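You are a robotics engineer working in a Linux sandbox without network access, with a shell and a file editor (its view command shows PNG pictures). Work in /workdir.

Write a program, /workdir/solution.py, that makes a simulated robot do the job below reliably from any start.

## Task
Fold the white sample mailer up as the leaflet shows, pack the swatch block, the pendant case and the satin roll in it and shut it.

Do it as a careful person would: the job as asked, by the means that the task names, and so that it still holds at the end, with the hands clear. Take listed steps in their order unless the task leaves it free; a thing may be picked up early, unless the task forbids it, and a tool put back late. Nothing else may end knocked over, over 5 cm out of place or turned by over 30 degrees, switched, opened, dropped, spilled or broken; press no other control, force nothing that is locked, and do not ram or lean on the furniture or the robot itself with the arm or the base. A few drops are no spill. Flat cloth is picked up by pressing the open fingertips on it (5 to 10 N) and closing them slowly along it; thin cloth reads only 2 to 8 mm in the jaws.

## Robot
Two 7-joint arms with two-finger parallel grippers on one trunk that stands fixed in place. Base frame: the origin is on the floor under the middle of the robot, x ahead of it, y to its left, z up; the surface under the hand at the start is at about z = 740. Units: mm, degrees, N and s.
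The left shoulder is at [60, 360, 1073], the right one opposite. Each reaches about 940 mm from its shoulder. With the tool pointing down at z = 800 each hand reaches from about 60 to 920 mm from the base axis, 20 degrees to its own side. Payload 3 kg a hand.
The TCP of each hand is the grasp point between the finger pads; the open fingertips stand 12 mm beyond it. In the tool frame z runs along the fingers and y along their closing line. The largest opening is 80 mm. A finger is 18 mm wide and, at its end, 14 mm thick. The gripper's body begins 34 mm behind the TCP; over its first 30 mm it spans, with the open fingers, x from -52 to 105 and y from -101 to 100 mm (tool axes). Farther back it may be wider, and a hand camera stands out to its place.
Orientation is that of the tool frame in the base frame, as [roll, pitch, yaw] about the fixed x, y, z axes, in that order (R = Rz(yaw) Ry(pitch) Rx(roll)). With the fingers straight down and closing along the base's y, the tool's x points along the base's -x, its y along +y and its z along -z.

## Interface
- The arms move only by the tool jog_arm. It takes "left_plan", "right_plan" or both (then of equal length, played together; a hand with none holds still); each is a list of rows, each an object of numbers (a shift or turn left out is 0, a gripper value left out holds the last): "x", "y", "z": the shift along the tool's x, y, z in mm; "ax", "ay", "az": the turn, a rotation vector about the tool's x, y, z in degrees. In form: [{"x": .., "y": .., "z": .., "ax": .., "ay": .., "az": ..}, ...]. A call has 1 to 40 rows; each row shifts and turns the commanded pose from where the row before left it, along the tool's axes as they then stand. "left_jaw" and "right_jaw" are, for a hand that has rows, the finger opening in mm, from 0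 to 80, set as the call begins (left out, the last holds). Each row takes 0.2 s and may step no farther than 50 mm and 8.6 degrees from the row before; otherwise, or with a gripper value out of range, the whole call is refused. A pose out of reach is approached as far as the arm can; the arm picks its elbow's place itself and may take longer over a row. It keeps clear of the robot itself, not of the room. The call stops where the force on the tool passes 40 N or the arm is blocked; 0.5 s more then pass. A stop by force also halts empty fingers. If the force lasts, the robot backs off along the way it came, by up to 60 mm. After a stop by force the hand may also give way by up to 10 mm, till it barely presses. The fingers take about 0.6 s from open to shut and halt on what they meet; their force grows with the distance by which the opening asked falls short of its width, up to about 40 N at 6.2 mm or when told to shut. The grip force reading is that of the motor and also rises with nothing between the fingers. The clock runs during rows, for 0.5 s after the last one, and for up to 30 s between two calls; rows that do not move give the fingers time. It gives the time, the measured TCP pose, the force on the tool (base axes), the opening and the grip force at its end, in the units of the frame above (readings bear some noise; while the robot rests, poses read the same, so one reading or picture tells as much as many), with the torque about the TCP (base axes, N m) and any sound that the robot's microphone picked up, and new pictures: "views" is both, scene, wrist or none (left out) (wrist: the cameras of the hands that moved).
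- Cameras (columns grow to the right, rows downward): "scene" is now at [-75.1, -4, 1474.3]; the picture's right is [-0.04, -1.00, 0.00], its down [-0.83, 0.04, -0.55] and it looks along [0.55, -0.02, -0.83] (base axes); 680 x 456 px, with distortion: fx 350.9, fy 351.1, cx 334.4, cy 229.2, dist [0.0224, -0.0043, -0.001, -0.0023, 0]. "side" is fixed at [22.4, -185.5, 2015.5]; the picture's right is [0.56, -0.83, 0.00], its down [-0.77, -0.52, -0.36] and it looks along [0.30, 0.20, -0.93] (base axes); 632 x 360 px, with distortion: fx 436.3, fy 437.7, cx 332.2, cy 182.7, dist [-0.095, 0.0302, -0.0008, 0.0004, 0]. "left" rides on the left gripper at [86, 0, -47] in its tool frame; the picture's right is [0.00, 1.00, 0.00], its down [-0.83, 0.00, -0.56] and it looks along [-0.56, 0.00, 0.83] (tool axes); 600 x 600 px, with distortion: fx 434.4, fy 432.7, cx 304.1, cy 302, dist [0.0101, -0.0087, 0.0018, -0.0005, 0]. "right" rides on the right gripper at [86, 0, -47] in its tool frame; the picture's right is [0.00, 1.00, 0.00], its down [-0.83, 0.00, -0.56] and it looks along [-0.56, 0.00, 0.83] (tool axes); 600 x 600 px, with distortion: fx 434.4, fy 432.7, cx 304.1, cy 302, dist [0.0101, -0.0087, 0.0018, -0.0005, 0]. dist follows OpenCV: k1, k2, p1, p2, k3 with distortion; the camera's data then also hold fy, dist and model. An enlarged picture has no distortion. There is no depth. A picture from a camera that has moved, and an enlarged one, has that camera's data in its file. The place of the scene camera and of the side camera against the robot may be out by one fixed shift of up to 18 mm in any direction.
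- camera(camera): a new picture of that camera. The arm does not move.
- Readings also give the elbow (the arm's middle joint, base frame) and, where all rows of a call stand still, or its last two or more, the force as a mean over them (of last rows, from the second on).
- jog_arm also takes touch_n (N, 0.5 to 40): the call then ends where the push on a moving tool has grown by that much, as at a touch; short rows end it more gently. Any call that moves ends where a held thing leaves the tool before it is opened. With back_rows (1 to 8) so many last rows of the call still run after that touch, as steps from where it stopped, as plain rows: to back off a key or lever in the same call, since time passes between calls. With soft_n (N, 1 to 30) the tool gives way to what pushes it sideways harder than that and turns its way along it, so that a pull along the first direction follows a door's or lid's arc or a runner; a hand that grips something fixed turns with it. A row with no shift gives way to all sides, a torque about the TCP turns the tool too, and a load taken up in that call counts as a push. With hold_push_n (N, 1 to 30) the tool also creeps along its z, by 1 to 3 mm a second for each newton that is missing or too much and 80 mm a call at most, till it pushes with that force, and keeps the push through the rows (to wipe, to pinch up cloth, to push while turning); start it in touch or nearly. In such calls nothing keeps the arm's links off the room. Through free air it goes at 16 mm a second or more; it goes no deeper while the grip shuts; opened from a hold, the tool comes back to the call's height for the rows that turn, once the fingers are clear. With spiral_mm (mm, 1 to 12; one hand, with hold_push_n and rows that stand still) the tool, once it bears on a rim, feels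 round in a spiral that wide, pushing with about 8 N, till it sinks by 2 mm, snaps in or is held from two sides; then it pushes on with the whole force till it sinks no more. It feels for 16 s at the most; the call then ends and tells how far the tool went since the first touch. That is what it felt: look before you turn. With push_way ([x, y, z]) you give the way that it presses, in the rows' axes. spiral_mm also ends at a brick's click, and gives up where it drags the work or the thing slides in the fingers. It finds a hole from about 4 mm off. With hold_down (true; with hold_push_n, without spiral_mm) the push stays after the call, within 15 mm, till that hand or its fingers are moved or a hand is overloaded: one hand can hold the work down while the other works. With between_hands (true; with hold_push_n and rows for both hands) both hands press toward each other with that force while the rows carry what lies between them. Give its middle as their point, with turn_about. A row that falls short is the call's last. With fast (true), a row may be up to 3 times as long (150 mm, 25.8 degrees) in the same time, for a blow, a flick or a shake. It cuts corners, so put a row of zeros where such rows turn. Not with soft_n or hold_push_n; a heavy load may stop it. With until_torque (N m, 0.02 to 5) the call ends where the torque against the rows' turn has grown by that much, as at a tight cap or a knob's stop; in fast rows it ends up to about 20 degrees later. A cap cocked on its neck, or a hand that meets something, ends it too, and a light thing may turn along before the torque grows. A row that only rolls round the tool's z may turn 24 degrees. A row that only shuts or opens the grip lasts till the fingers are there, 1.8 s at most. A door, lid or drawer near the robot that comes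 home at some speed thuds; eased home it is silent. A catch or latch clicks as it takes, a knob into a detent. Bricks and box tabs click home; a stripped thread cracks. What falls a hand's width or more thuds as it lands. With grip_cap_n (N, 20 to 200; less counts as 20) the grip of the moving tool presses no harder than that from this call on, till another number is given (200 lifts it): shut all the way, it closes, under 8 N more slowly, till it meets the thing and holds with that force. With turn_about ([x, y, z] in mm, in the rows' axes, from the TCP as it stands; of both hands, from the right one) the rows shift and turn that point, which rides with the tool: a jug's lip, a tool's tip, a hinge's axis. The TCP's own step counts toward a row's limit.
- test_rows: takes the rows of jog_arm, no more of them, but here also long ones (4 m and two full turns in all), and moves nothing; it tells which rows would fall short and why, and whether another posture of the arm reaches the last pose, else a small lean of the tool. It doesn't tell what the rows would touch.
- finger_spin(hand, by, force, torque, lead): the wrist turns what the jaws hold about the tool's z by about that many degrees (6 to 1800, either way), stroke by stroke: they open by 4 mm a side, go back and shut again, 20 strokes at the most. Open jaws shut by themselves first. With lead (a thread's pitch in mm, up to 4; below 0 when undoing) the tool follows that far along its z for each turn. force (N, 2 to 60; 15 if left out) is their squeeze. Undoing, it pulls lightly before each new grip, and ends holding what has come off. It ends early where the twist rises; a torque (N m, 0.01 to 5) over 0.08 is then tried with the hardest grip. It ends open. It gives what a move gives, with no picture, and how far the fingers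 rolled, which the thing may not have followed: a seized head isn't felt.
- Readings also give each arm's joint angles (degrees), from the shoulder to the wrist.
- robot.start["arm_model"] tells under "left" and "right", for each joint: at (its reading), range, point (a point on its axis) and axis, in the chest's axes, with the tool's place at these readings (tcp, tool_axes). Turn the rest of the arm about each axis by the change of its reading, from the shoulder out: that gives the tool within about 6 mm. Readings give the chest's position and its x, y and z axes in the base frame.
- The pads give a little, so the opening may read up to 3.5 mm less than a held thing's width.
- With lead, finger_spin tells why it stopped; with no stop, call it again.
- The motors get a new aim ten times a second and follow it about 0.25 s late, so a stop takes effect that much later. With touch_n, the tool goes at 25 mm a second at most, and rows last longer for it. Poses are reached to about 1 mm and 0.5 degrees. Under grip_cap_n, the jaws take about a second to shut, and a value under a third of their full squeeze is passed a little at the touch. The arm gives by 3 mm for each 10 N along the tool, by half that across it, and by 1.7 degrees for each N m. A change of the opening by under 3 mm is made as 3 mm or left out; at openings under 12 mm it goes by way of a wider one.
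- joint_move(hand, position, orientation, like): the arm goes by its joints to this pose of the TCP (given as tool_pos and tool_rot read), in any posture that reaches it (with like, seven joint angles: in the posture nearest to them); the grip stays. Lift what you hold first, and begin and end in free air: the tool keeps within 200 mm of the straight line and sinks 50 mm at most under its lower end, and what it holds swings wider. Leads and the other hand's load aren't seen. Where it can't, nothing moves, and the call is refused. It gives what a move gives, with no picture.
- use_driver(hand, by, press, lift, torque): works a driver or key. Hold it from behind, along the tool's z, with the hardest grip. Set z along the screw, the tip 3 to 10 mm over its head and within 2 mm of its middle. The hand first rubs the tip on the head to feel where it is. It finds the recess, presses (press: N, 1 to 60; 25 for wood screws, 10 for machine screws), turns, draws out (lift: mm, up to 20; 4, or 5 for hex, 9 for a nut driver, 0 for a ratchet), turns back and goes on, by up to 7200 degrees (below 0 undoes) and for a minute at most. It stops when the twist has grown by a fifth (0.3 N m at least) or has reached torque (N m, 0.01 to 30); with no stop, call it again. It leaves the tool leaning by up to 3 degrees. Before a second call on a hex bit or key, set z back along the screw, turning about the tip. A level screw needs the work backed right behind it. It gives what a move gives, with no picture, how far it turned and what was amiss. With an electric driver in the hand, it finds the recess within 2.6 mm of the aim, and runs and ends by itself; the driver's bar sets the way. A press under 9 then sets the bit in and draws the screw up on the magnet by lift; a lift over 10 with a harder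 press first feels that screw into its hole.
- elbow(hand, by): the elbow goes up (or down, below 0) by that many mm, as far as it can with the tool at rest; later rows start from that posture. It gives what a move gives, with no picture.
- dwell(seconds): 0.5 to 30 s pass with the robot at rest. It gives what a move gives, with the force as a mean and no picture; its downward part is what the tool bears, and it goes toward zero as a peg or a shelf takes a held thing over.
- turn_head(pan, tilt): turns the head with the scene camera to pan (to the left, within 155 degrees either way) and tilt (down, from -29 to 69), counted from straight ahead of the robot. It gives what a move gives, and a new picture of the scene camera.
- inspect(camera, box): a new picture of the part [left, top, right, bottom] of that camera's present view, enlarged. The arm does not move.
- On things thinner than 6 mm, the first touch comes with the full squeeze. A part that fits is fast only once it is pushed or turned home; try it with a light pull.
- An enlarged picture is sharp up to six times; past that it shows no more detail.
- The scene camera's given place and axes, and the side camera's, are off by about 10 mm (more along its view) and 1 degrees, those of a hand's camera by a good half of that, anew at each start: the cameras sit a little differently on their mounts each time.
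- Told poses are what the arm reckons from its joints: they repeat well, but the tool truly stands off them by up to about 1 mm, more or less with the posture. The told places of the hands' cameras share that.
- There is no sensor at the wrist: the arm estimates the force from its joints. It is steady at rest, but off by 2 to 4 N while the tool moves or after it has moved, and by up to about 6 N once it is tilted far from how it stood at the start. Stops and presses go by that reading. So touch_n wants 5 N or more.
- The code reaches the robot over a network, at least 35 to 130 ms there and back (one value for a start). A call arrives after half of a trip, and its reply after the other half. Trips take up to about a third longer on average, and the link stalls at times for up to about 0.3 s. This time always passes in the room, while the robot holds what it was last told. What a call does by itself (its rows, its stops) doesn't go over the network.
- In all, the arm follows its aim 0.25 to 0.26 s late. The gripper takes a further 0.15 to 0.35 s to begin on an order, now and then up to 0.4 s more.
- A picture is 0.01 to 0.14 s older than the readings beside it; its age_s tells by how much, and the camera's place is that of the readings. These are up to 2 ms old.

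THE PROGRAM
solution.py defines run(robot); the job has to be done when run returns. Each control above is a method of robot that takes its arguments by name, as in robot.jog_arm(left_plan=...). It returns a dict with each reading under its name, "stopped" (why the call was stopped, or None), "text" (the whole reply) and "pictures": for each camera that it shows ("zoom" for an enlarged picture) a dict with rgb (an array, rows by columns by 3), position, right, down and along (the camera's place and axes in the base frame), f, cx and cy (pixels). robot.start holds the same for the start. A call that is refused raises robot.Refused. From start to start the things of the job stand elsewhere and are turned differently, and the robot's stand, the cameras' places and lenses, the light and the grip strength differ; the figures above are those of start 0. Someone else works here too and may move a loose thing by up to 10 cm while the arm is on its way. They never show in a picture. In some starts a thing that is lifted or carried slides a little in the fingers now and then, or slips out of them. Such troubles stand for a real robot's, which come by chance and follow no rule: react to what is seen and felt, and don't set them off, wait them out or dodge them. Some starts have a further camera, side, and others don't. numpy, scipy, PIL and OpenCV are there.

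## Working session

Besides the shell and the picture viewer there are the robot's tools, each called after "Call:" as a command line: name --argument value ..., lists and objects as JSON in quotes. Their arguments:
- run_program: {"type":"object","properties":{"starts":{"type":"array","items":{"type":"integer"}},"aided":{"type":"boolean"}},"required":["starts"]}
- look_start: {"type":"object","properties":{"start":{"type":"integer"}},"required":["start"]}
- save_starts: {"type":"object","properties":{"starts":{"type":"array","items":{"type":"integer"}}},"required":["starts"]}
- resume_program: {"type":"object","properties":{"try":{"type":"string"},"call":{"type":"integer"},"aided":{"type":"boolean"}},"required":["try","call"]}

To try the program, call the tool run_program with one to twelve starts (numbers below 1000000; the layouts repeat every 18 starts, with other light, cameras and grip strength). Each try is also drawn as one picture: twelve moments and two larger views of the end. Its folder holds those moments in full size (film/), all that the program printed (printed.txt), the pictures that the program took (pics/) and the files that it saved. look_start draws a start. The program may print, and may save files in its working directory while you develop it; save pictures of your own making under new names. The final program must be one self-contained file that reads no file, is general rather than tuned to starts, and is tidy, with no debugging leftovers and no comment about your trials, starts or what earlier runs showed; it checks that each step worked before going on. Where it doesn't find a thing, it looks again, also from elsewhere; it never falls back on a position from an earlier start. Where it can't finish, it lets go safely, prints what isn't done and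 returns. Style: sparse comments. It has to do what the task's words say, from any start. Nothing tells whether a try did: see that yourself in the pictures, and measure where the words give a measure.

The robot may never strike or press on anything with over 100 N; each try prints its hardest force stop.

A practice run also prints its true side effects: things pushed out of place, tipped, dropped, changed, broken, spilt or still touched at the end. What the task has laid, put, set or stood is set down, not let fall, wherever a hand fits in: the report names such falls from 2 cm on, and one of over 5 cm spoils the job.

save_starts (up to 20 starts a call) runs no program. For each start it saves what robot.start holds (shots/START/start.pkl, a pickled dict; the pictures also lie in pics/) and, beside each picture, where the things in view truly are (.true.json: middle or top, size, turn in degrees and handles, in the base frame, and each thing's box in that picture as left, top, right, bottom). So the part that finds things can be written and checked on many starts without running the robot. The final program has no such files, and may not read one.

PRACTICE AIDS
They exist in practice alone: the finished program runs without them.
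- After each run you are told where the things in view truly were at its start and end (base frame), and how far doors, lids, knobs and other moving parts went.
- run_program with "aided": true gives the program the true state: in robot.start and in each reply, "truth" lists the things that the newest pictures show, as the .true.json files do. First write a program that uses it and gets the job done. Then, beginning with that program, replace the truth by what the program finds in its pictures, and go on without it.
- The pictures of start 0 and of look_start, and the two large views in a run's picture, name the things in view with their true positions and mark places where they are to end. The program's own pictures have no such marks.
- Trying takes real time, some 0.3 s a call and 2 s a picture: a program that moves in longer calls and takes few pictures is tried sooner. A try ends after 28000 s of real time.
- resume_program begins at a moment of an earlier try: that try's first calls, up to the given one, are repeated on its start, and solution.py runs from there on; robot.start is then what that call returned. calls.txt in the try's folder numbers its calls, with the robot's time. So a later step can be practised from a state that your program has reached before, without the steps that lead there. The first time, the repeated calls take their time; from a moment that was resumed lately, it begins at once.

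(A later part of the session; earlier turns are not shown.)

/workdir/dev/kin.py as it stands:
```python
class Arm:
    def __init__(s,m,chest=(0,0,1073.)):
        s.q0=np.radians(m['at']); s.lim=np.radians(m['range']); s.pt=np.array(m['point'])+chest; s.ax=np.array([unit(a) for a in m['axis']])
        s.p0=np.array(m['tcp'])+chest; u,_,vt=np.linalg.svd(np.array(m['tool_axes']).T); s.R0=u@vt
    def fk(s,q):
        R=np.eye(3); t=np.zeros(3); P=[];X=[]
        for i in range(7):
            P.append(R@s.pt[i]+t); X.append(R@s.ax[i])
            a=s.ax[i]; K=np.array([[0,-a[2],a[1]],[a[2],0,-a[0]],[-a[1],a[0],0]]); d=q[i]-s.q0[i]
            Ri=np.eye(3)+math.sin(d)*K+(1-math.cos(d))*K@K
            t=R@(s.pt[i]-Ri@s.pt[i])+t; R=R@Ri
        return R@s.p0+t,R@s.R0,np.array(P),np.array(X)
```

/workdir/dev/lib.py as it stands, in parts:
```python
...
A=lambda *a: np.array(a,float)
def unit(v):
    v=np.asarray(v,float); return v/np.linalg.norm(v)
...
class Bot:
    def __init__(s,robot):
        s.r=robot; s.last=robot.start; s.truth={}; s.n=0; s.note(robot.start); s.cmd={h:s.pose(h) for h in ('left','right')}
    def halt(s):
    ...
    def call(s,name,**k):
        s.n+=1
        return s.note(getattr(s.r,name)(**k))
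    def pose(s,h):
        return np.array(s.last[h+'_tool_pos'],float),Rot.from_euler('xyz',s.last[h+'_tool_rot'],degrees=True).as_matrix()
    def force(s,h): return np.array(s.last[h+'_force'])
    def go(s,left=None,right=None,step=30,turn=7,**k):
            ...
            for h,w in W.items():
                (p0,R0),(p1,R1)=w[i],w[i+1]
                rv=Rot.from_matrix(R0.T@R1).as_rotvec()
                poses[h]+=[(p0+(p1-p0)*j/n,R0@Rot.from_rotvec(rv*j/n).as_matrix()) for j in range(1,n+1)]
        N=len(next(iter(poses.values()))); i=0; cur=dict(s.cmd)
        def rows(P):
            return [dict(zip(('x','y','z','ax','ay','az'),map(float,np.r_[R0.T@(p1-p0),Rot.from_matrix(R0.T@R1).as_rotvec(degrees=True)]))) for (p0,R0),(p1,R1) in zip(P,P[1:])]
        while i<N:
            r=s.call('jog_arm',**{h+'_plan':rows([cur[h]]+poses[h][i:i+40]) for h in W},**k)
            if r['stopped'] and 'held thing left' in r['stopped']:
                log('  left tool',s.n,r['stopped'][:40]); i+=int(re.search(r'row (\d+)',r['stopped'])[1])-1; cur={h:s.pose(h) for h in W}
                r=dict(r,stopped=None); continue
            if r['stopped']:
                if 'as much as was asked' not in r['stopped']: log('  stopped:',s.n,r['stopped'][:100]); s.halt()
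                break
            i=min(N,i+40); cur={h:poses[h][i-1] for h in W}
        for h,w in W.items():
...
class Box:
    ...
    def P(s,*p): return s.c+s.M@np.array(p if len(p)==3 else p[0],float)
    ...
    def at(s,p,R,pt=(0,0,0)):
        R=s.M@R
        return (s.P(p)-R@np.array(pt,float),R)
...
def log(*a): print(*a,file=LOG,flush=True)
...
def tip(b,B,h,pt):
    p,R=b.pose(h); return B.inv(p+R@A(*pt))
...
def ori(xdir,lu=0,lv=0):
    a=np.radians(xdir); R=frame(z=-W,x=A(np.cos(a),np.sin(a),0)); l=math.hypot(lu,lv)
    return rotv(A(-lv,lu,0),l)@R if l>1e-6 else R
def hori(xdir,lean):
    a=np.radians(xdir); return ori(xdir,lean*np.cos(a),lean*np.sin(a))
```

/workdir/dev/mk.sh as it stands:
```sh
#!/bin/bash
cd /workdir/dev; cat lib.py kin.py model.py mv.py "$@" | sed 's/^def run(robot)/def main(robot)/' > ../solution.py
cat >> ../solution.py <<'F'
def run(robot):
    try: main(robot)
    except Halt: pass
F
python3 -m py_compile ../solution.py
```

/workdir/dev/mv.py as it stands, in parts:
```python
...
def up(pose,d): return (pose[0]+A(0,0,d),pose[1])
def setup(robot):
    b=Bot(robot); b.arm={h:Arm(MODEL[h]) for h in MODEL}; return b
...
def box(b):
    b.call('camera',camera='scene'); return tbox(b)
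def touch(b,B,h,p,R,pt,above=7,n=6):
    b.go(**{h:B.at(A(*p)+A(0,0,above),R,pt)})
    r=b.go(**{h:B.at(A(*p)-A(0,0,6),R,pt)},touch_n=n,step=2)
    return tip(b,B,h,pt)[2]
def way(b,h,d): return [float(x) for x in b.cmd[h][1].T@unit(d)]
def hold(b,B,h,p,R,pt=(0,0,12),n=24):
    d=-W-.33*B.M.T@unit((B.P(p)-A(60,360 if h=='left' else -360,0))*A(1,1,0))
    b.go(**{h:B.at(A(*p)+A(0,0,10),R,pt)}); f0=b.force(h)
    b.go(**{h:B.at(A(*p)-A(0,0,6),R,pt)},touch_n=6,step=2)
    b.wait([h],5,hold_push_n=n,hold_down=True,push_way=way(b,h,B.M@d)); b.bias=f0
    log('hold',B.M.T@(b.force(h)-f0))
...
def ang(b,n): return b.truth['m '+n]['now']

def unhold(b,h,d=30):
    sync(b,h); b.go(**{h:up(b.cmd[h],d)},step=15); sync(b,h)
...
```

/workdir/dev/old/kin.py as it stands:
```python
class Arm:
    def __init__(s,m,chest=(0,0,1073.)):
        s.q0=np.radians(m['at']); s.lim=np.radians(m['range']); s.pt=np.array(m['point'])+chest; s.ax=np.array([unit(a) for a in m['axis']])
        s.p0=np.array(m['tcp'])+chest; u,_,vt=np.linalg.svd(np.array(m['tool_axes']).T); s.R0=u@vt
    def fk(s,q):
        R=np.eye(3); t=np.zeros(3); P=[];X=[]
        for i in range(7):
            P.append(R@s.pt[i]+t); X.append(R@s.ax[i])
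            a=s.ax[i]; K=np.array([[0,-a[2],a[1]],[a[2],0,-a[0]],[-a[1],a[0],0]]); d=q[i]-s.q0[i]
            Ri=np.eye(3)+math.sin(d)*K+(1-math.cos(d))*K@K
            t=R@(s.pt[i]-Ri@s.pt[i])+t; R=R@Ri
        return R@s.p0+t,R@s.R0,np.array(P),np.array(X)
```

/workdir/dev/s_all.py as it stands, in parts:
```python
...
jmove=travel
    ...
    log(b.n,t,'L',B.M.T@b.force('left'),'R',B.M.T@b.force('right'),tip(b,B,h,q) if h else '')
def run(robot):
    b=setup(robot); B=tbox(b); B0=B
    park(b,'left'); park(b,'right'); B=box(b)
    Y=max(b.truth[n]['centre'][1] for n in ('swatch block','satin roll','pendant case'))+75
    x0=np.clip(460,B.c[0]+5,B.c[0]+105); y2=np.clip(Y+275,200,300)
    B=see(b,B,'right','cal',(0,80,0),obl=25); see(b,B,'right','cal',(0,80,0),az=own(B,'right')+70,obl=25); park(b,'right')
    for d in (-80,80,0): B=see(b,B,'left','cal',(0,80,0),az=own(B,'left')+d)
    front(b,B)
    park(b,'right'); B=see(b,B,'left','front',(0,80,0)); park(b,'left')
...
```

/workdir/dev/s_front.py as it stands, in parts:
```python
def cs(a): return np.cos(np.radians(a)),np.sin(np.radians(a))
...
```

```bash
cd /workdir/dev; cat > e26.py <<'E'
def run(robot):
    b=setup(robot); R=ori(0,0,1); q=(0,-14,12); u=40; b.halt=lambda:None
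    first=True
    for lean,n in ((-35,25),(-35,20),(-20,25),(-20,20),(-35,25)):
        B=box(b); RL=hori(-90,lean); pt=(-6,0,12); hp=(-25,15,3)
        if first: jmove(b,'left',B.at(A(*hp)+A(0,0,200),RL,pt),[B.at(hp,RL,pt)])
        hold(b,B,'left',hp,RL,pt,n=n)
        if first: jmove(b,'right',B.at((u+60,-150,150),R,q),[B.at((u,-130,0),R,q),B.at((u,-30,10),R,q)])
        first=False
        b.go(right=B.at((u,-130,30),R,q),right_jaw=0)
        h=touch(b,B,'right',(u,-117,3),R,q)-3
        b.go(right=[B.at((u,-117,h+7),R,q),B.at((u,-129,h+7),R,q),B.at((u,-129,h+.4),R,q)]); h+=.4
        def s(t): log(t,tip(b,B,'right',q),'L',B.M.T@b.force('left'),tip(b,B,'left',(-6,0,12)),'R',B.M.T@b.force('right'))
        log('lean',lean,n)
        for v in (-122,-120,-119,-118,-117,-116,-115):
            r=b.go(right=B.at((u,v,h),R,q),step=3); s(v)
            if r['stopped']: log(r['stopped']); break
        b.go(right=[B.at((u,-130,h),R,q),B.at((u,-130,30),R,q)]); unhold(b,'left')
E
python3 - <<'E'
s=open('s_all.py').read(); open('s_trv.py','w').write(s[:s.index('def run(')]); open('s_all.py','w').write(s[s.index('def run('):])
E
./mk.sh s_front.py s_trv.py e26.py
```

```text
(no output)
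```

Call:
resume_program --try "061_start11" --call 15 --aided true

```text
start 11: the program ran to its end; ended at 116 s after 79 calls; force stops 4, the hardest at 40 N; side effects: none; picture: runs/063_start11/film.png
truly, at the start (base frame, mm): white sample mailer middle [411.0, 187.0, 741.0], turned -75.0 degrees; swatch block middle [536.0, -131.0, 758.0], turned -83.0 degrees; white sample mailer inside top [415.0, 188.0, 743.0], turned -75.0 degrees; pendant case middle [451.0, -137.0, 758.0], turned -90.0 degrees; satin roll middle [366.0, -144.0, 758.0], turned -86.0 degrees; white sample mailer back wall middle [506.0, 212.0, 741.0], turned to -0.0 degrees (shut 90.0, open 0.0); white sample mailer lid middle [599.0, 236.0, 741.0], turned to 0.0 degrees (shut 90.0, open 0.0); white sample mailer left back ear middle [470.0, 344.0, 741.0], turned to 0.0 degrees (shut 90.0, open 0.0); white sample mailer left outer wall middle [377.0, 318.0, 741.0], turned to 0.0 degrees (shut 90.0, open 0.0); white sample mailer right back ear middle [539.0, 79.0, 741.0], turned to 0.0 degrees (shut 90.0, open 0.0); white sample mailer right outer wall middle [445.0, 57.0, 741.0], turned to 0.0 degrees (shut 90.0, open 0.0); white sample mailer front wall middle [316.0, 163.0, 741.0], turned to 0.0 degrees (shut 90.0, open 0.0); sample board middle [451.0, -137.0, 744.0], turned -86.0 degrees; white sample mailer left wall top middle [369.0, 347.0, 741.0], turned to 0.0 degrees (shut 90.0, open 0.0); white sample mailer left lid wing middle [573.0, 350.0, 741.0], turned to 0.0 degrees (shut 90.0, open 0.0); white sample mailer right lid wing middle [631.0, 124.0, 741.0], turned to 0.0 degrees (shut 90.0, open 0.0)
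truly, at the end (base frame, mm): white sample mailer middle [421.0, 192.0, 741.0], turned -74.0 degrees; swatch block middle [536.0, -131.0, 758.0], turned -83.0 degrees; white sample mailer inside top [425.0, 193.0, 743.0], turned -74.0 degrees; pendant case middle [451.0, -137.0, 758.0], turned -90.0 degrees; satin roll middle [366.0, -144.0, 758.0], turned -86.0 degrees; white sample mailer front wall middle [327.0, 165.0, 742.0], turned to 0.1 degrees (shut 90.0, open 0.0); white sample mailer back wall middle [515.0, 219.0, 742.0], turned to 0.0 degrees (shut 90.0, open 0.0); white sample mailer left outer wall middle [383.0, 322.0, 742.0], turned to 0.5 degrees (shut 90.0, open 0.0); white sample mailer right front ear middle [366.0, 34.0, 742.0], turned to 0.0 degrees (shut 90.0, open 0.0); white sample mailer left back ear middle [476.0, 351.0, 742.0], turned to 0.0 degrees (shut 90.0, open 0.0); white sample mailer left wall top middle [375.0, 351.0, 742.0], turned to -0.0 degrees (shut 90.0, open 0.0); white sample mailer left front ear middle [290.0, 297.0, 742.0], turned to 0.0 degrees (shut 90.0, open 0.0); white sample mailer right outer wall middle [458.0, 62.0, 742.0], turned to 0.1 degrees (shut 90.0, open 0.0); white sample mailer left inner wall middle [367.0, 379.0, 742.0], turned to -0.0 degrees (shut 90.0, open 0.0); white sample mailer lid middle [607.0, 246.0, 742.0], turned to -0.0 degrees (shut 90.0, open 0.0); white sample mailer right back ear middle [552.0, 88.0, 742.0], turned to 0.0 degrees (shut 90.0, open 0.0)
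truly, parts that move: white sample mailer back wall turns from 90 (shut) to 0 (open) degrees: -0 at the start, -0 to -0 on the way, 0 at the end; white sample mailer lid turns from 90 (shut) to 0 (open) degrees: 0 at the start, 0 to 0 on the way, -0 at the end; white sample mailer left back ear turns from 90 (shut) to 0 (open) degrees: 0 at the start, 0 to 0 on the way, 0 at the end; white sample mailer left outer wall turns from 90 (shut) to 0 (open) degrees: 0 at the start, 0 to 0.6 on the way, 0.5 at the end; white sample mailer right back ear turns from 90 (shut) to 0 (open) degrees: 0 at the start, 0 to 0 on the way, 0 at the end; white sample mailer right outer wall turns from 90 (shut) to 0 (open) degrees: 0 at the start, 0 to 0.1 on the way, 0.1 at the end; white sample mailer front wall turns from 90 (shut) to 0 (open) degrees: 0 at the start, 0 to 0.1 on the way, 0.1 at the end; white sample mailer left wall top turns from 90 (shut) to 0 (open) degrees: 0 at the start, 0 to 0 on the way, -0 at the end
```

```bash
cd /workdir; dev/lg
```

```text
== runs/063_start11 94 115.9 s jog_arm
hold [ 1.1 -2.2 24.3]
lean -35 25
-122 [  39.8 -123.1    0.4] L [ 1.8 -0.6 24.7] [-24.8  14.8   4.7] R [ 0.2 -5.2 -0.9]
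-120 [  39.8 -122.9    0.3] L [ 1.5 -0.5 24.6] [-24.8  14.9   4.7] R [ 2.7 -8.5  0.6]
  stopped: 15 stopped in row 1 (left hand): the force on the tool passed its limit at 40 N (the readings are from 
-119 [  39.2 -122.4    0.4] L [0.1 1.4 2.3] [-25.2  16.5   5.4] R [ 1.  -0.3 -1.4]
stopped in row 1 (left hand): the force on the tool passed its limit at 40 N (the readings are from after the stop); the commanded pose is now the measured one
hold [ 0.1 -0.  20.4]
lean -35 20
-122 [  40.2 -122.7    0.9] L [-0.2 -0.1 20.5] [-25.2  15.5   5. ] R [ 2.4 -4.4  1.2]
-120 [  40.3 -122.4    0.8] L [-0.4  0.2 20.3] [-25.2  15.5   5. ] R [ 1.4 -8.2  3.1]
-119 [  40.2 -122.3    0.8] L [-0.3  0.3 20.2] [-25.3  15.6   5. ] R [ 3.9 -9.3  4.1]
-118 [  40.6 -121.5    0.6] L [-0.4  0.6 20.1] [-25.3  15.8   5. ] R [  3.8 -10.6   4.5]
  stopped: 30 stopped in row 1 (left hand): the force on the tool passed its limit at 40 N (the readings are from 
-117 [  40.3 -120.6    0.4] L [-1.6  3.   1. ] [-25.5  16.1   5.4] R [ 0.2 -0.7 -1. ]
stopped in row 1 (left hand): the force on the tool passed its limit at 40 N (the readings are from after the stop); the commanded pose is now the measured one
hold [ 0.2 -0.9 26.7]
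lean -20 25
-122 [  38.7 -122.8    0.5] L [-0.6  1.  26.2] [-25.7  15.5   4.1] R [ 0.4 -5.7  2.8]
-120 [  38.7 -122.5    0.5] L [-0.4  1.5 25.9] [-25.7  15.5   4.1] R [  0.6 -10.    4.1]
-119 [  38.7 -122.5    0.5] L [-0.5  1.5 26.2] [-25.7  15.6   4.1] R [  0.5 -10.    4.1]
-118 [  38.9 -122.2    0.6] L [-0.7  1.9 25.8] [-25.7  15.7   4.1] R [  3.1 -12.9   5.7]
  stopped: 45 stopped in row 1 (left hand): the force on the tool passed its limit at 40 N (the readings are from 
-117 [  39.  -121.7    0.6] L [-0.1  2.4  3.4] [-26.   16.2   4.5] R [ 1.1 -0.3 -0.6]
stopped in row 1 (left hand): the force on the tool passed its limit at 40 N (the readings are from after the stop); the commanded pose is now the measured one
hold [-0.6  1.2 21.2]
lean -20 20
-122 [  39.7 -122.9    0.7] L [ 0.8  3.4 19.7] [-25.   15.    4.3] R [-0.3 -3.4 -1.2]
-120 [  39.7 -122.6    0.7] L [ 0.8  3.7 19.8] [-25.   15.    4.3] R [-0.8 -8.4 -0.1]
-119 [  39.9 -122.     0.8] L [ 0.8  4.4 19.3] [-25.   15.2   4.3] R [  0.  -11.2   2.9]
-118 [  40.  -121.8    0.8] L [ 0.6  3.9 19.6] [-25.   15.2   4.3] R [  2.2 -12.5   3.8]
  stopped: 60 stopped in row 1 (left hand): the force on the tool passed its limit at 40 N (the readings are from 
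-117 [  40.3 -121.1    0.7] L [-0.1  4.4  2.3] [-25.1  15.8   4.6] R [ 0.3 -1.4 -1.2]
stopped in row 1 (left hand): the force on the tool passed its limit at 40 N (the readings are from after the stop); the commanded pose is now the measured one
hold [ 1.3 -0.9 26.1]
lean -35 25
-122 [  39.9 -123.4    0.8] L [ 3.2  0.5 25.8] [-24.7  16.3   4.7] R [ 0.  -4.6 -0.5]
-120 [  40.  -123.     0.8] L [ 3.   0.9 25.5] [-24.8  16.3   4.7] R [ 2.  -9.8  1. ]
-119 [  39.9 -123.     0.8] L [ 3.1  1.  25.6] [-24.8  16.3   4.7] R [  2.1 -10.3   0.8]
-118 [  40.  -122.6    0.6] L [ 2.8  2.  24.9] [-24.9  16.7   4.7] R [  2.4 -11.4   0.9]
-117 [  40.  -121.8    0.4] L [ 0.8  4.3 24.1] [-25.1  16.9   4.9] R [  2.3 -13.4   1.5]
-116 [  39.9 -121.4    0.4] L [ 0.6  4.8 24.1] [-25.2  17.2   4.9] R [  4.7 -15.3   2.4]
-115 [  39.9 -120.2    0.5] L [ 0.6  4.6 23.3] [-25.4  18.    4.9] R [  3.9 -15.2   2.2]
```

```bash
cd /workdir/dev; python3 - <<'E'
s=open('e26.py').read()
s=s.replace("hold(b,B,'left',hp,RL,pt,n=n)","hold2(b,B,'left',hp,RL,pt,n=n)").replace("(-122,-120,-119,-118,-117,-116,-115)","(-120,-118,-117,-116,-115,-113,-111)").replace("((-35,25),(-35,20),(-20,25),(-20,20),(-35,25))","((-35,25),(-35,20),(-20,25),(-35,28))")
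s='''def hold2(b,B,h,p,R,pt=(0,0,12),n=24):
    b.go(**{h:B.at(A(*p)+A(0,0,10),R,pt)}); f0=b.force(h)
    b.go(**{h:B.at(A(*p)-A(0,0,6),R,pt)},touch_n=6,step=2)
    for i in range(3):
        f=(b.force(h)-f0)[2]; log('  f',B.M.T@(b.force(h)-f0),tip(b,B,h,pt),b.cmd[h][0]-b.pose(h)[0])
        if abs(f-n)<2: break
        goal=up(b.cmd[h],-(n-f)*.25); b.go(**{h:goal},step=2); b.cmd[h]=goal
    log('hold',B.M.T@(b.force(h)-f0))
'''+s
open('e26.py','w').write(s)
E
./mk.sh s_front.py s_trv.py e26.py
```

```text
(no output)
```

Call:
resume_program --try "061_start11" --call 15 --aided true

```text
start 11: the program ran to its end; ended at 108 s after 77 calls; force stops 0; side effects: none; picture: runs/064_start11/film.png
truly, at the start (base frame, mm): white sample mailer middle [411.0, 187.0, 741.0], turned -75.0 degrees; swatch block middle [536.0, -131.0, 758.0], turned -83.0 degrees; white sample mailer inside top [415.0, 188.0, 743.0], turned -75.0 degrees; pendant case middle [451.0, -137.0, 758.0], turned -90.0 degrees; satin roll middle [366.0, -144.0, 758.0], turned -86.0 degrees; white sample mailer back wall middle [506.0, 212.0, 741.0], turned to -0.0 degrees (shut 90.0, open 0.0); white sample mailer lid middle [599.0, 236.0, 741.0], turned to 0.0 degrees (shut 90.0, open 0.0); white sample mailer left back ear middle [470.0, 344.0, 741.0], turned to 0.0 degrees (shut 90.0, open 0.0); white sample mailer left outer wall middle [377.0, 318.0, 741.0], turned to 0.0 degrees (shut 90.0, open 0.0); white sample mailer right back ear middle [539.0, 79.0, 741.0], turned to 0.0 degrees (shut 90.0, open 0.0); white sample mailer right outer wall middle [445.0, 57.0, 741.0], turned to 0.0 degrees (shut 90.0, open 0.0); white sample mailer front wall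 middle [316.0, 163.0, 741.0], turned to 0.0 degrees (shut 90.0, open 0.0); sample board middle [451.0, -137.0, 744.0], turned -86.0 degrees; white sample mailer left wall top middle [369.0, 347.0, 741.0], turned to 0.0 degrees (shut 90.0, open 0.0); white sample mailer left lid wing middle [573.0, 350.0, 741.0], turned to 0.0 degrees (shut 90.0, open 0.0); white sample mailer right lid wing middle [631.0, 124.0, 741.0], turned to 0.0 degrees (shut 90.0, open 0.0)
truly, at the end (base frame, mm): white sample mailer middle [453.0, 204.0, 741.0], turned -72.0 degrees; swatch block middle [536.0, -131.0, 758.0], turned -83.0 degrees; white sample mailer inside top [457.0, 206.0, 743.0], turned -72.0 degrees; pendant case middle [451.0, -137.0, 758.0], turned -90.0 degrees; satin roll middle [366.0, -144.0, 758.0], turned -86.0 degrees; white sample mailer front wall middle [361.0, 173.0, 742.0], turned to 0.0 degrees (shut 90.0, open 0.0); white sample mailer back wall middle [546.0, 236.0, 741.0], turned to -0.0 degrees (shut 90.0, open 0.0); white sample mailer left outer wall middle [410.0, 332.0, 742.0], turned to 0.0 degrees (shut 90.0, open 0.0); white sample mailer right front ear middle [405.0, 44.0, 742.0], turned to 0.0 degrees (shut 90.0, open 0.0); white sample mailer left wall top middle [401.0, 361.0, 742.0], turned to -0.0 degrees (shut 90.0, open 0.0); white sample mailer left back ear middle [502.0, 365.0, 742.0], turned to 0.0 degrees (shut 90.0, open 0.0); white sample mailer left front ear middle [318.0, 304.0, 742.0], turned to 0.0 degrees (shut 90.0, open 0.0); white sample mailer right outer wall middle [496.0, 76.0, 742.0], turned to 0.0 degrees (shut 90.0, open 0.0); white sample mailer left inner wall middle [392.0, 389.0, 742.0], turned to -0.0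 degrees (shut 90.0, open 0.0); white sample mailer right back ear middle [589.0, 105.0, 742.0], turned to 0.0 degrees (shut 90.0, open 0.0); white sample mailer lid middle [638.0, 266.0, 741.0], turned to 0.0 degrees (shut 90.0, open 0.0)
truly, parts that move: white sample mailer back wall turns from 90 (shut) to 0 (open) degrees: -0 at the start, -0 to -0 on the way, -0 at the end; white sample mailer lid turns from 90 (shut) to 0 (open) degrees: 0 at the start, 0 to 0 on the way, 0 at the end; white sample mailer left back ear turns from 90 (shut) to 0 (open) degrees: 0 at the start, 0 to 0 on the way, 0 at the end; white sample mailer left outer wall turns from 90 (shut) to 0 (open) degrees: 0 at the start, 0 to 0 on the way, 0 at the end; white sample mailer right back ear turns from 90 (shut) to 0 (open) degrees: 0 at the start, 0 to 0 on the way, 0 at the end; white sample mailer right outer wall turns from 90 (shut) to 0 (open) degrees: 0 at the start, 0 to 0 on the way, 0 at the end; white sample mailer front wall turns from 90 (shut) to 0 (open) degrees: 0 at the start, 0 to 0.1 on the way, 0 at the end; white sample mailer left wall top turns from 90 (shut) to 0 (open) degrees: 0 at the start, 0 to 0 on the way, -0 at the end
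```

```bash
cd /workdir; dev/lg
```

```text
== runs/064_start11 92 107.6 s jog_arm
  f [-1.1  0.9  0.1] [-25.   14.8   5.6] [0. 0. 0.]
  f [-4.2 -4.4 19.3] [-25.   14.8   5.1] [ 0.   0.  -5.7]
  f [-5.  -5.4 23.2] [-25.   14.9   5.1] [-0.1  0.  -7.1]
hold [-5.  -5.4 23.2]
lean -35 25
-120 [  39.6 -119.5    0.4] L [-0.3  3.7  0.7] [-24.7  15.5   5.2] R [ 0.6 -1.7 -2. ]
-118 [  40.4 -117.3    0.4] L [-0.4  3.6  1.1] [-24.6  15.4   5.2] R [ 0.8 -2.7  0.3]
-117 [  39.7 -116.4    0.6] L [-0.2  3.7  0.8] [-24.7  15.3   5.2] R [ 0.6 -3.8  1.2]
-116 [  39.5 -115.6    0.7] L [-0.3  3.7  0.8] [-24.6  15.4   5.2] R [ 0.1 -4.1  0.5]
-115 [  40.2 -114.7    0.7] L [-0.1  3.9  0.9] [-24.6  15.4   5.2] R [-0.2 -3.7  0.4]
-113 [  40.4 -112.8    0.6] L [-0.2  3.9  0.9] [-24.6  15.4   5.2] R [-0.3 -2.9 -0.1]
-111 [  39.6 -110.5    0.5] L [-0.3  3.5  1.4] [-24.7  15.3   5.2] R [-0.3 -2.5  0.1]
  f [ 0.2 -0.8  1.2] [-24.9  15.6   5.4] [0. 0. 0.]
  f [-1.7 -4.2 13.9] [-24.8  15.7   5.2] [-0.1  0.  -4.5]
  f [-2.7 -5.9 20.7] [-24.8  15.7   5.1] [-0.1  0.  -5.9]
hold [-2.7 -5.9 20.7]
lean -35 20
-120 [  40.3 -120.     0.7] L [ 0.7  1.8 -1.4] [-24.8  16.    5.4] R [ 1.4 -2.5  0.5]
-118 [  40.6 -118.     0.6] L [ 0.6  2.  -1.6] [-24.8  15.9   5.4] R [ 0.3 -3.2 -0.7]
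-117 [  40.7 -117.3    0.8] L [ 0.7  1.9 -1.7] [-24.8  15.9   5.4] R [ 0.3 -3.5 -1.2]
-116 [  41.2 -115.8    1. ] L [ 0.8  1.9 -1.1] [-24.8  16.    5.4] R [ 0.6 -3.6 -0.1]
-115 [  41.5 -114.7    1. ] L [ 0.7  1.9 -1.8] [-24.8  15.9   5.4] R [ 0.9 -3.1 -0.1]
-113 [  40.7 -113.     0.3] L [ 0.7  1.9 -1.9] [-24.7  15.8   5.4] R [ 1.7 -3.  -0.2]
-111 [  41.3 -111.1    0.2] L [ 0.8  2.3 -1.4] [-24.8  15.9   5.4] R [-0.2 -2.1 -0.2]
  f [ 1.8 -1.   0.2] [-24.8  14.7   4.8] [0. 0. 0.]
  f [-1.4 -6.3 18.1] [-24.8  14.7   4.5] [ 0.   0.  -5.9]
  f [-2.2 -7.9 24.3] [-24.8  14.7   4.4] [ 0.   0.  -7.5]
hold [-2.2 -7.9 24.3]
lean -20 25
-120 [  40.3 -121.1    0.6] L [0.3 4.2 2. ] [-24.8  15.7   4.6] R [ 2.5 -6.9  2. ]
-118 [  39.9 -119.2    0.2] L [0.3 4.2 2.3] [-24.7  15.6   4.6] R [ 1.3 -6.1  1.8]
-117 [  40.3 -118.2    0.2] L [0.2 4.3 1.9] [-24.7  15.4   4.6] R [ 0.6 -6.7  1.2]
-116 [  40.  -117.3    0.5] L [0.1 4.  2. ] [-24.7  15.3   4.6] R [ 1.7 -6.9  1.6]
-115 [  40.5 -116.3    0.3] L [0.2 4.  2.2] [-24.8  15.3   4.6] R [ 0.3 -5.8  0.1]
-113 [  40.  -113.6    0.3] L [-0.6  4.1  2.3] [-24.8  15.3   4.6] R [ 0.7 -4.5 -0.1]
-111 [  40.4 -111.8    0.5] L [-0.3  4.1  2.9] [-24.7  15.4   4.6] R [ 3.2 -5.5  1.2]
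  f [-1.   1.1  0. ] [-24.9  15.3   5.4] [0. 0. 0.]
  f [-4.4 -4.9 21.9] [-24.9  15.3   5. ] [ 0.   0.  -6.6]
  f [-4.9 -5.6 25.6] [-24.9  15.4   5. ] [-0.1  0.  -8.1]
hold [-5.6 -6.7 28.8]
lean -35 28
-120 [  39.8 -120.9    0.6] L [-0.3  3.1  3.2] [-25.   16.6   4.9] R [ 1.6 -2.9  0.4]
-118 [  39.6 -118.7    0.3] L [-0.4  4.1  3. ] [-25.1  16.9   5. ] R [ 0.9 -3.2 -0.5]
-117 [  39.8 -117.2    0.6] L [-0.6  4.1  2.5] [-25.   16.8   5. ] R [ 1.4 -3.4 -0.4]
-116 [  39.9 -116.6    0.4] L [-0.4  4.2  2.7] [-25.   16.7   5. ] R [ 1.3 -3.3 -1.3]
-115 [  39.5 -114.6    0.7] L [-0.4  3.8  2. ] [-25.1  16.6   5. ] R [ 0.9 -2.6 -2. ]
-113 [  40.4 -113.2    0.7] L [-0.3  3.9  2.2] [-25.   16.6   5. ] R [ 0.9 -3.1 -1.2]
-111 [  40.2 -111.9    0.4] L [-0.2  3.8  2.2] [-25.1  16.5   5. ] R [ 1.3 -3.4 -0.8]
```

```bash
cd /workdir/dev; python3 - <<'E'
s=open('lib.py').read()
s=s.replace("            r=s.call('jog_arm',**{h+'_plan':rows([cur[h]]+poses[h][i:i+40]) for h in W},**k)","            r=s.call('jog_arm',**{h+'_plan':rows([cur[h]]+poses[h][i:i+40]) for h in W},**{h+'_plan':[dict(x=0)]*min(40,N-i) for h in s.pressing if h not in W},**k)")
s=s.replace("s.r=robot;","s.r=robot; s.pressing=set();")
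open('lib.py','w').write(s)
s=open('e26.py').read()
s=s.replace("        hold2(b,B,'left',hp,RL,pt,n=n)\n","").replace("        first=False\n","        first=False; hold2(b,B,'left',hp,RL,pt,n=n); b.pressing={'left'}\n").replace("; unhold(b,'left')","; b.pressing=set(); b.go(left=up(b.cmd['left'],30))")
s=s.replace("goal=up(b.cmd[h],-(n-f)*.25);","d=-W-.33*unit((B.P(p)-A(60,360 if h=='left' else -360,0))*A(1,1,0))*0; goal=(b.cmd[h][0]+d*(n-f)*.28,b.cmd[h][1]);")
s=s.replace("e>8","e>8")
open('e26.py','w').write(s)
E
./mk.sh s_front.py s_trv.py e26.py
```

```text
(no output)
```

Call:
resume_program --try "061_start11" --call 15 --aided true

```text
start 11: the program ran to its end; ended at 109 s after 77 calls; force stops 0; side effects: none; picture: runs/065_start11/film.png
truly, at the start (base frame, mm): white sample mailer middle [411.0, 187.0, 741.0], turned -75.0 degrees; swatch block middle [536.0, -131.0, 758.0], turned -83.0 degrees; white sample mailer inside top [415.0, 188.0, 743.0], turned -75.0 degrees; pendant case middle [451.0, -137.0, 758.0], turned -90.0 degrees; satin roll middle [366.0, -144.0, 758.0], turned -86.0 degrees; white sample mailer back wall middle [506.0, 212.0, 741.0], turned to -0.0 degrees (shut 90.0, open 0.0); white sample mailer lid middle [599.0, 236.0, 741.0], turned to 0.0 degrees (shut 90.0, open 0.0); white sample mailer left back ear middle [470.0, 344.0, 741.0], turned to 0.0 degrees (shut 90.0, open 0.0); white sample mailer left outer wall middle [377.0, 318.0, 741.0], turned to 0.0 degrees (shut 90.0, open 0.0); white sample mailer right back ear middle [539.0, 79.0, 741.0], turned to 0.0 degrees (shut 90.0, open 0.0); white sample mailer right outer wall middle [445.0, 57.0, 741.0], turned to 0.0 degrees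 (shut 90.0, open 0.0); white sample mailer front wall middle [316.0, 163.0, 741.0], turned to 0.0 degrees (shut 90.0, open 0.0); sample board middle [451.0, -137.0, 744.0], turned -86.0 degrees; white sample mailer left wall top middle [369.0, 347.0, 741.0], turned to 0.0 degrees (shut 90.0, open 0.0); white sample mailer left lid wing middle [573.0, 350.0, 741.0], turned to 0.0 degrees (shut 90.0, open 0.0); white sample mailer right lid wing middle [631.0, 124.0, 741.0], turned to 0.0 degrees (shut 90.0, open 0.0)
truly, at the end (base frame, mm): white sample mailer middle [455.0, 206.0, 741.0], turned -72.0 degrees; swatch block middle [536.0, -131.0, 758.0], turned -83.0 degrees; white sample mailer inside top [459.0, 207.0, 743.0], turned -72.0 degrees; pendant case middle [451.0, -137.0, 758.0], turned -90.0 degrees; satin roll middle [366.0, -144.0, 758.0], turned -86.0 degrees; white sample mailer front wall middle [363.0, 175.0, 742.0], turned to 0.0 degrees (shut 90.0, open 0.0); white sample mailer back wall middle [549.0, 236.0, 741.0], turned to -0.0 degrees (shut 90.0, open 0.0); white sample mailer left outer wall middle [413.0, 334.0, 742.0], turned to 0.0 degrees (shut 90.0, open 0.0); white sample mailer right front ear middle [406.0, 45.0, 742.0], turned to 0.0 degrees (shut 90.0, open 0.0); white sample mailer left wall top middle [404.0, 362.0, 742.0], turned to -0.0 degrees (shut 90.0, open 0.0); white sample mailer left back ear middle [505.0, 366.0, 742.0], turned to 0.0 degrees (shut 90.0, open 0.0); white sample mailer left front ear middle [321.0, 305.0, 742.0], turned to 0.0 degrees (shut 90.0, open 0.0); white sample mailer right outer wall middle [498.0, 78.0, 742.0], turned to 0.0 degrees (shut 90.0, open 0.0); white sample mailer left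 inner wall middle [395.0, 390.0, 742.0], turned to -0.0 degrees (shut 90.0, open 0.0); white sample mailer right back ear middle [590.0, 106.0, 742.0], turned to 0.0 degrees (shut 90.0, open 0.0); white sample mailer right wall top middle [507.0, 49.0, 742.0], turned to -0.0 degrees (shut 90.0, open 0.0)
truly, parts that move: white sample mailer back wall turns from 90 (shut) to 0 (open) degrees: -0 at the start, -0 to -0 on the way, -0 at the end; white sample mailer lid turns from 90 (shut) to 0 (open) degrees: 0 at the start, 0 to 0 on the way, 0 at the end; white sample mailer left back ear turns from 90 (shut) to 0 (open) degrees: 0 at the start, 0 to 0 on the way, 0 at the end; white sample mailer left outer wall turns from 90 (shut) to 0 (open) degrees: 0 at the start, 0 to 0 on the way, 0 at the end; white sample mailer right back ear turns from 90 (shut) to 0 (open) degrees: 0 at the start, 0 to 0 on the way, 0 at the end; white sample mailer right outer wall turns from 90 (shut) to 0 (open) degrees: 0 at the start, 0 to 0 on the way, 0 at the end; white sample mailer front wall turns from 90 (shut) to 0 (open) degrees: 0 at the start, 0 to 0.2 on the way, 0 at the end; white sample mailer left wall top turns from 90 (shut) to 0 (open) degrees: 0 at the start, 0 to 0 on the way, -0 at the end
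```

```bash
cd /workdir; dev/lg
```

```text
== runs/065_start11 92 108.5 s jog_arm
  f [-1.3  0.2 -0.8] [-24.8  15.8   5.3] [0. 0. 0.]
  f [-4.4 -3.6 21. ] [-24.7  15.8   4.9] [ 0.   0.1 -6.8]
  f [-4.9 -4.6 24.6] [-24.7  15.8   4.9] [ 0.   0.1 -7.9]
hold [-4.9 -4.6 24.6]
lean -35 25
-120 [  40.1 -119.7    0.5] L [-0.7  4.1  1.4] [-24.7  16.3   5.3] R [ 1.5 -3.  -2.1]
-118 [  39.6 -117.5    0.4] L [-0.5  3.9  0.3] [-24.6  16.1   5.3] R [ 0.8 -1.  -2. ]
-117 [  40.1 -116.6    0.5] L [-0.6  4.3  1.3] [-24.6  16.1   5.3] R [ 0.7 -1.9 -1. ]
-116 [  40.2 -115.8    0.6] L [-0.6  4.   1.1] [-24.6  16.1   5.3] R [ 1.2 -1.7 -1.8]
-115 [  39.8 -114.5    0.7] L [-0.7  4.3  2.2] [-24.6  16.1   5.3] R [ 1.1 -1.5 -0.9]
-113 [  40.4 -112.7    0.6] L [-0.6  4.2  1.3] [-24.6  16.1   5.3] R [ 1.6 -2.5  0.8]
-111 [  39.7 -110.6    0.9] L [-0.7  3.9  1.4] [-24.7  16.1   5.3] R [ 2.1 -1.5  0.9]
  f [-0.1 -0.8  0.7] [-24.8  14.3   5.3] [0. 0. 0.]
  f [-2.5 -5.2 16.6] [-24.8  14.3   5. ] [ 0.   0.  -5.1]
  f [-3.  -6.  20.3] [-24.8  14.3   5. ] [-0.1  0.  -6.1]
hold [-3.  -6.  20.3]
lean -35 20
-120 [  40.  -120.     0.8] L [ 0.2  1.4 -1.5] [-24.8  14.8   5.3] R [ 1.  -3.5  0.1]
-118 [  40.8 -118.     0.9] L [ 0.   1.2 -1.6] [-24.7  14.6   5.3] R [-0.5 -1.5 -0.2]
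-117 [  40.8 -117.3    1. ] L [ 0.1  1.4 -1.7] [-24.7  14.6   5.3] R [-0.7 -2.2 -0.6]
-116 [  40.1 -116.1    0.8] L [ 0.5  1.3 -1.5] [-24.7  14.6   5.3] R [-0.7 -2.4  1.3]
-115 [  40.5 -115.5    0.4] L [ 0.3  1.4 -1.5] [-24.7  14.6   5.3] R [ 0.6 -2.8  0.3]
-113 [  40.4 -113.3    0.6] L [ 0.4  0.9 -2.3] [-24.7  14.7   5.3] R [-0.1 -2.3 -1.2]
-111 [  40.7 -111.1    0.7] L [ 0.2  0.8 -2.5] [-24.7  14.6   5.3] R [ 0.4 -2.8 -0.6]
  f [ 1.  -0.4  0.4] [-24.4  15.6   4.7] [0. 0. 0.]
  f [-2.6 -6.9 21.7] [-24.4  15.6   4.4] [ 0.   0.  -6.6]
  f [-2.7 -6.8 21.5] [-24.4  15.6   4.4] [ 0.   0.  -7.5]
hold [-3.1 -7.6 24.6]
lean -20 25
-120 [  39.6 -120.5    0.3] L [-0.4  4.   2.9] [-24.6  16.6   4.8] R [ 0.9 -4.1  1.6]
-118 [  39.8 -118.4    0.5] L [-1.6  4.8  3.5] [-24.6  16.5   4.8] R [ 2.4 -4.4  2.4]
-117 [  39.6 -118.2    0.4] L [-0.7  4.2  2.1] [-24.5  16.4   4.8] R [ 1.4 -4.1  2.1]
-116 [  39.5 -116.4    0.4] L [-0.6  4.2  2. ] [-24.5  16.3   4.8] R [ 0.8 -3.4  1.4]
-115 [  40.1 -115.5    0.4] L [-0.2  4.1  2.3] [-24.4  16.3   4.8] R [ 0.7 -2.9  1. ]
-113 [  39.5 -113.8    0.5] L [-0.7  4.4  2.3] [-24.5  16.3   4.8] R [ 1.4 -2.8  0.7]
-111 [  39.8 -110.9    0.6] L [-0.5  4.2  1.8] [-24.4  16.3   4.8] R [ 0.2 -3.2 -0.7]
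  f [-1.3 -1.4  1.4] [-24.9  14.6   5.2] [0. 0. 0.]
  f [-5.1 -7.9 23.9] [-24.8  14.6   4.7] [-0.2  0.  -6.9]
  f [-5.6 -9.  27.6] [-24.8  14.6   4.7] [-0.2  0.  -8.1]
hold [-5.6 -9.  27.6]
lean -35 28
-120 [  40.2 -120.6    0.7] L [-2.8  4.   2.2] [-24.9  15.8   5.3] R [-0.  -3.1  0. ]
-118 [  40.1 -118.1    1. ] L [-2.2  4.   2.2] [-24.8  15.6   5.3] R [-0.8 -3.9 -0.7]
-117 [  40.5 -117.3    1. ] L [-2.4  3.5  2. ] [-24.9  15.4   5.3] R [ 0.2 -4.1 -0.4]
-116 [  39.9 -116.3    0.6] L [-2.2  3.8  1.3] [-24.9  15.5   5.3] R [ 0.6 -3.9 -1.1]
-115 [  40.5 -115.2    0.6] L [-2.6  3.8  1.9] [-24.9  15.6   5.3] R [ 0.3 -3.9 -0.9]
-113 [  40.2 -113.5    0.6] L [-2.6  4.1  2.6] [-24.8  15.5   5.3] R [ 0.3 -5.2 -1.5]
-111 [  39.9 -111.5    0.5] L [-2.7  4.   1.8] [-24.8  15.5   5.3] R [ 1.5 -3.9 -1.1]
```

```bash
cd /workdir/dev; cat > e27.py <<'E'
def run(robot):
    b=setup(robot); B=Box((411,187),-75); R=ori(0,0,1); q=(0,-14,12); u=40
    h=tip(b,B,'right',q)[2]-.2; b.cmd['right']=B.at((u,-129,h),R,q)
    def s(t): b.call('camera',camera='scene'); log(t,tip(b,B,'right',q),'L',B.M.T@b.force('left'),'R',B.M.T@b.force('right'),b.truth['m']['centre'],ang(b,'front wall'))
    def arc(a,r,lv=0): return B.at((u,-71.5-r*cs(a)[0],h+r*cs(a)[1]),ori(0,min(12,max(0,a-45)*.3),lv),q)
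    for lag in (1,1.6,2.2,2.8,3.4):
        b.go(right=arc(0,52-lag,1),step=2); s(lag)
        for a in (4,8,16):
            b.go(right=arc(a,52-lag,1),step=2); s(a)
        if ang(b,'front wall')>8:
            for a in (24,32,40,48): b.go(right=arc(a,52-lag,1),step=3); s(a)
            break
        b.go(right=[B.at((u,-129,15),R,q),B.at((u,-129,h),R,q)])
E
./mk.sh s_front.py e27.py
```

```text
(no output)
```

Call:
resume_program --try "061_start11" --call 26 --aided true

```text
start 11: the program ran to its end; ended at 61 s after 25 calls; force stops 0; side effects: sample mailer is still touched; picture: runs/066_start11/film.png
truly, at the start (base frame, mm): white sample mailer middle [411.0, 187.0, 741.0], turned -75.0 degrees; swatch block middle [536.0, -131.0, 758.0], turned -83.0 degrees; white sample mailer inside top [415.0, 188.0, 743.0], turned -75.0 degrees; pendant case middle [451.0, -137.0, 758.0], turned -90.0 degrees; satin roll middle [366.0, -144.0, 758.0], turned -86.0 degrees; white sample mailer back wall middle [506.0, 212.0, 741.0], turned to -0.0 degrees (shut 90.0, open 0.0); white sample mailer lid middle [599.0, 236.0, 741.0], turned to 0.0 degrees (shut 90.0, open 0.0); white sample mailer left back ear middle [470.0, 344.0, 741.0], turned to 0.0 degrees (shut 90.0, open 0.0); white sample mailer left outer wall middle [377.0, 318.0, 741.0], turned to 0.0 degrees (shut 90.0, open 0.0); white sample mailer right back ear middle [539.0, 79.0, 741.0], turned to 0.0 degrees (shut 90.0, open 0.0); white sample mailer right outer wall middle [445.0, 57.0, 741.0], turned to 0.0 degrees (shut 90.0, open 0.0); white sample mailer front wall middle [316.0, 163.0, 741.0], turned to 0.0 degrees (shut 90.0, open 0.0); sample board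 middle [451.0, -137.0, 744.0], turned -86.0 degrees; white sample mailer left wall top middle [369.0, 347.0, 741.0], turned to 0.0 degrees (shut 90.0, open 0.0); white sample mailer left lid wing middle [573.0, 350.0, 741.0], turned to 0.0 degrees (shut 90.0, open 0.0); white sample mailer right lid wing middle [631.0, 124.0, 741.0], turned to 0.0 degrees (shut 90.0, open 0.0)
truly, at the end (base frame, mm): white sample mailer middle [411.0, 188.0, 741.0], turned -75.0 degrees; swatch block middle [536.0, -131.0, 758.0], turned -83.0 degrees; white sample mailer inside top [415.0, 189.0, 743.0], turned -75.0 degrees; pendant case middle [451.0, -137.0, 758.0], turned -90.0 degrees; satin roll middle [366.0, -144.0, 758.0], turned -86.0 degrees; white sample mailer front wall middle [317.0, 163.0, 741.0], turned to 0.0 degrees (shut 90.0, open 0.0); white sample mailer right front ear middle [352.0, 31.0, 742.0], turned to 0.0 degrees (shut 90.0, open 0.0); white sample mailer left outer wall middle [377.0, 318.0, 741.0], turned to 0.0 degrees (shut 90.0, open 0.0); white sample mailer left back ear middle [470.0, 345.0, 742.0], turned to 0.0 degrees (shut 90.0, open 0.0); white sample mailer left wall top middle [370.0, 347.0, 742.0], turned to -0.0 degrees (shut 90.0, open 0.0); white sample mailer right outer wall middle [445.0, 57.0, 741.0], turned to 0.0 degrees (shut 90.0, open 0.0); white sample mailer left front ear middle [283.0, 296.0, 741.0], turned to 0.0 degrees (shut 90.0, open 0.0); white sample mailer left inner wall middle [362.0, 376.0, 742.0], turned to -0.0 degrees (shut 90.0, open 0.0); white sample mailer right wall top middle [453.0, 28.0, 742.0], turned to -0.0 degrees (shut 90.0, open 0.0); white sample mailer lid middle [599.0, 237.0, 742.0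], turned to -0.0 degrees (shut 90.0, open 0.0); white sample mailer right back ear middle [540.0, 80.0, 742.0], turned to 0.0 degrees (shut 90.0, open 0.0)
truly, parts that move: white sample mailer back wall turns from 90 (shut) to 0 (open) degrees: -0 at the start, -0 to -0 on the way, -0 at the end; white sample mailer lid turns from 90 (shut) to 0 (open) degrees: 0 at the start, 0 to 0 on the way, -0 at the end; white sample mailer left back ear turns from 90 (shut) to 0 (open) degrees: 0 at the start, 0 to 0 on the way, 0 at the end; white sample mailer left outer wall turns from 90 (shut) to 0 (open) degrees: 0 at the start, 0 to 0 on the way, 0 at the end; white sample mailer right back ear turns from 90 (shut) to 0 (open) degrees: 0 at the start, 0 to 0 on the way, 0 at the end; white sample mailer right outer wall turns from 90 (shut) to 0 (open) degrees: 0 at the start, 0 to 0 on the way, 0 at the end; white sample mailer front wall turns from 90 (shut) to 0 (open) degrees: 0 at the start, 0 to 10.9 on the way, 0 at the end; white sample mailer left wall top turns from 90 (shut) to 0 (open) degrees: 0 at the start, 0 to 0 on the way, -0 at the end
```

```bash
cd /workdir; dev/lg
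```

```text
== runs/066_start11 51 60.8 s camera
1 [  40.1 -123.6    0.4] L [ 2.6 -0.5 25.3] R [ 1.  -5.2  0.6] [411.0, 187.0, 741.0] 0.0
4 [  40.1 -123.4    2.6] L [ 2.2 -0.3 25. ] R [ 2.1 -4.7 -1.7] [411.0, 187.0, 741.0] 2.3
8 [  40.1 -123.1    5.7] L [ 2.4 -0.2 25.2] R [-0.3 -5.2 -2.6] [411.0, 187.0, 741.0] 5.7
16 [  40.1 -120.    14.8] L [ 2.1 -0.3 25.2] R [ 0.5  0.1 -0.3] [411.0, 187.0, 741.0] 0.1
1.6 [  40.4 -123.1    0.6] L [ 2.1 -0.2 25.1] R [ 1.8 -5.   2.5] [411.0, 187.0, 741.0] 0.0
4 [  40.3 -123.2    2.7] L [ 2.1 -0.  25. ] R [ 0.1 -4.2 -1.1] [411.0, 188.0, 741.0] 2.4
8 [  40.2 -123.     6. ] L [ 2.1 -0.  25.1] R [-0.2 -3.9 -1.8] [411.0, 188.0, 741.0] 5.8
16 [  40.4 -122.1   11.4] L [ 1.8  0.3 25.1] R [-0.6 -5.3 -5.1] [411.0, 188.0, 741.0] 10.9
24 [  39.8 -117.    20.6] L [ 1.8  0.1 25.9] R [ 2.1  0.5 -2.3] [411.0, 188.0, 741.0] 0.0
32 [  39.7 -113.6   27.4] L [ 2.   0.4 25.2] R [ 1.2 -0.5 -2.3] [411.0, 188.0, 741.0] 0.0
40 [  39.9 -110.1   32.9] L [ 2.   0.5 25.2] R [ 1.2 -1.3 -1.6] [411.0, 188.0, 741.0] 0.0
48 [  40. -105.   38.] L [ 2.1  0.5 24.9] R [ 0.7  0.8 -0.2] [411.0, 188.0, 741.0] 0.0
```

```bash
cd /workdir/dev; python3 - <<'E'
s=open('mv.py').read()
s=s.replace("def hold(b,B,h,p,R,pt=(0,0,12),n=24):\n    d=-W-","def hold(b,B,h,p,R,pt=(0,0,12),n=24,drag=(0,0,0)):\n    d=A(*drag)-W-")
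open('mv.py','w').write(s)
E
cat > e27.py <<'E'
def run(robot):
    b=setup(robot); B=Box((411,187),-75); R=ori(0,0,1); q=(0,-14,12); u=40
    RL=hori(-90,-35); pt=(-6,0,12); hp=(-25,15,3)
    jmove(b,'left',B.at(A(*hp)+A(0,0,200),RL,pt),[B.at(hp,RL,pt)])
    hold(b,B,'left',hp,RL,pt,n=25,drag=(0,-.28,0))
    jmove(b,'right',B.at((u+60,-150,150),R,q),[B.at((u,-130,0),R,q),B.at((u,-30,10),R,q)])
    b.go(right=B.at((u,-130,30),R,q),right_jaw=0)
    h=touch(b,B,'right',(u,-117,3),R,q)-3
    b.go(right=[B.at((u,-117,h+7),R,q),B.at((u,-129,h+7),R,q),B.at((u,-129,h+.4),R,q)]); h+=.4
    def s(t): b.call('camera',camera='scene'); log(t,tip(b,B,'right',q),'L',B.M.T@b.force('left'),'R',B.M.T@b.force('right'),b.truth['m']['centre'],ang(b,'front wall'))
    def arc(a,r,lv=0): return B.at((u,-71.5-r*cs(a)[0],h+r*cs(a)[1]),ori(0,min(12,max(0,a-45)*.3),lv),q)
    for lag in (2,3,4,5):
        b.go(right=arc(0,52-lag,1),step=2); s(lag)
    for a in (4,8,12,16,24,32,40,48): b.go(right=arc(a,47.5,1),step=2); s(a)
E
./mk.sh s_front.py s_trv.py e27.py
```

```text
(no output)
```

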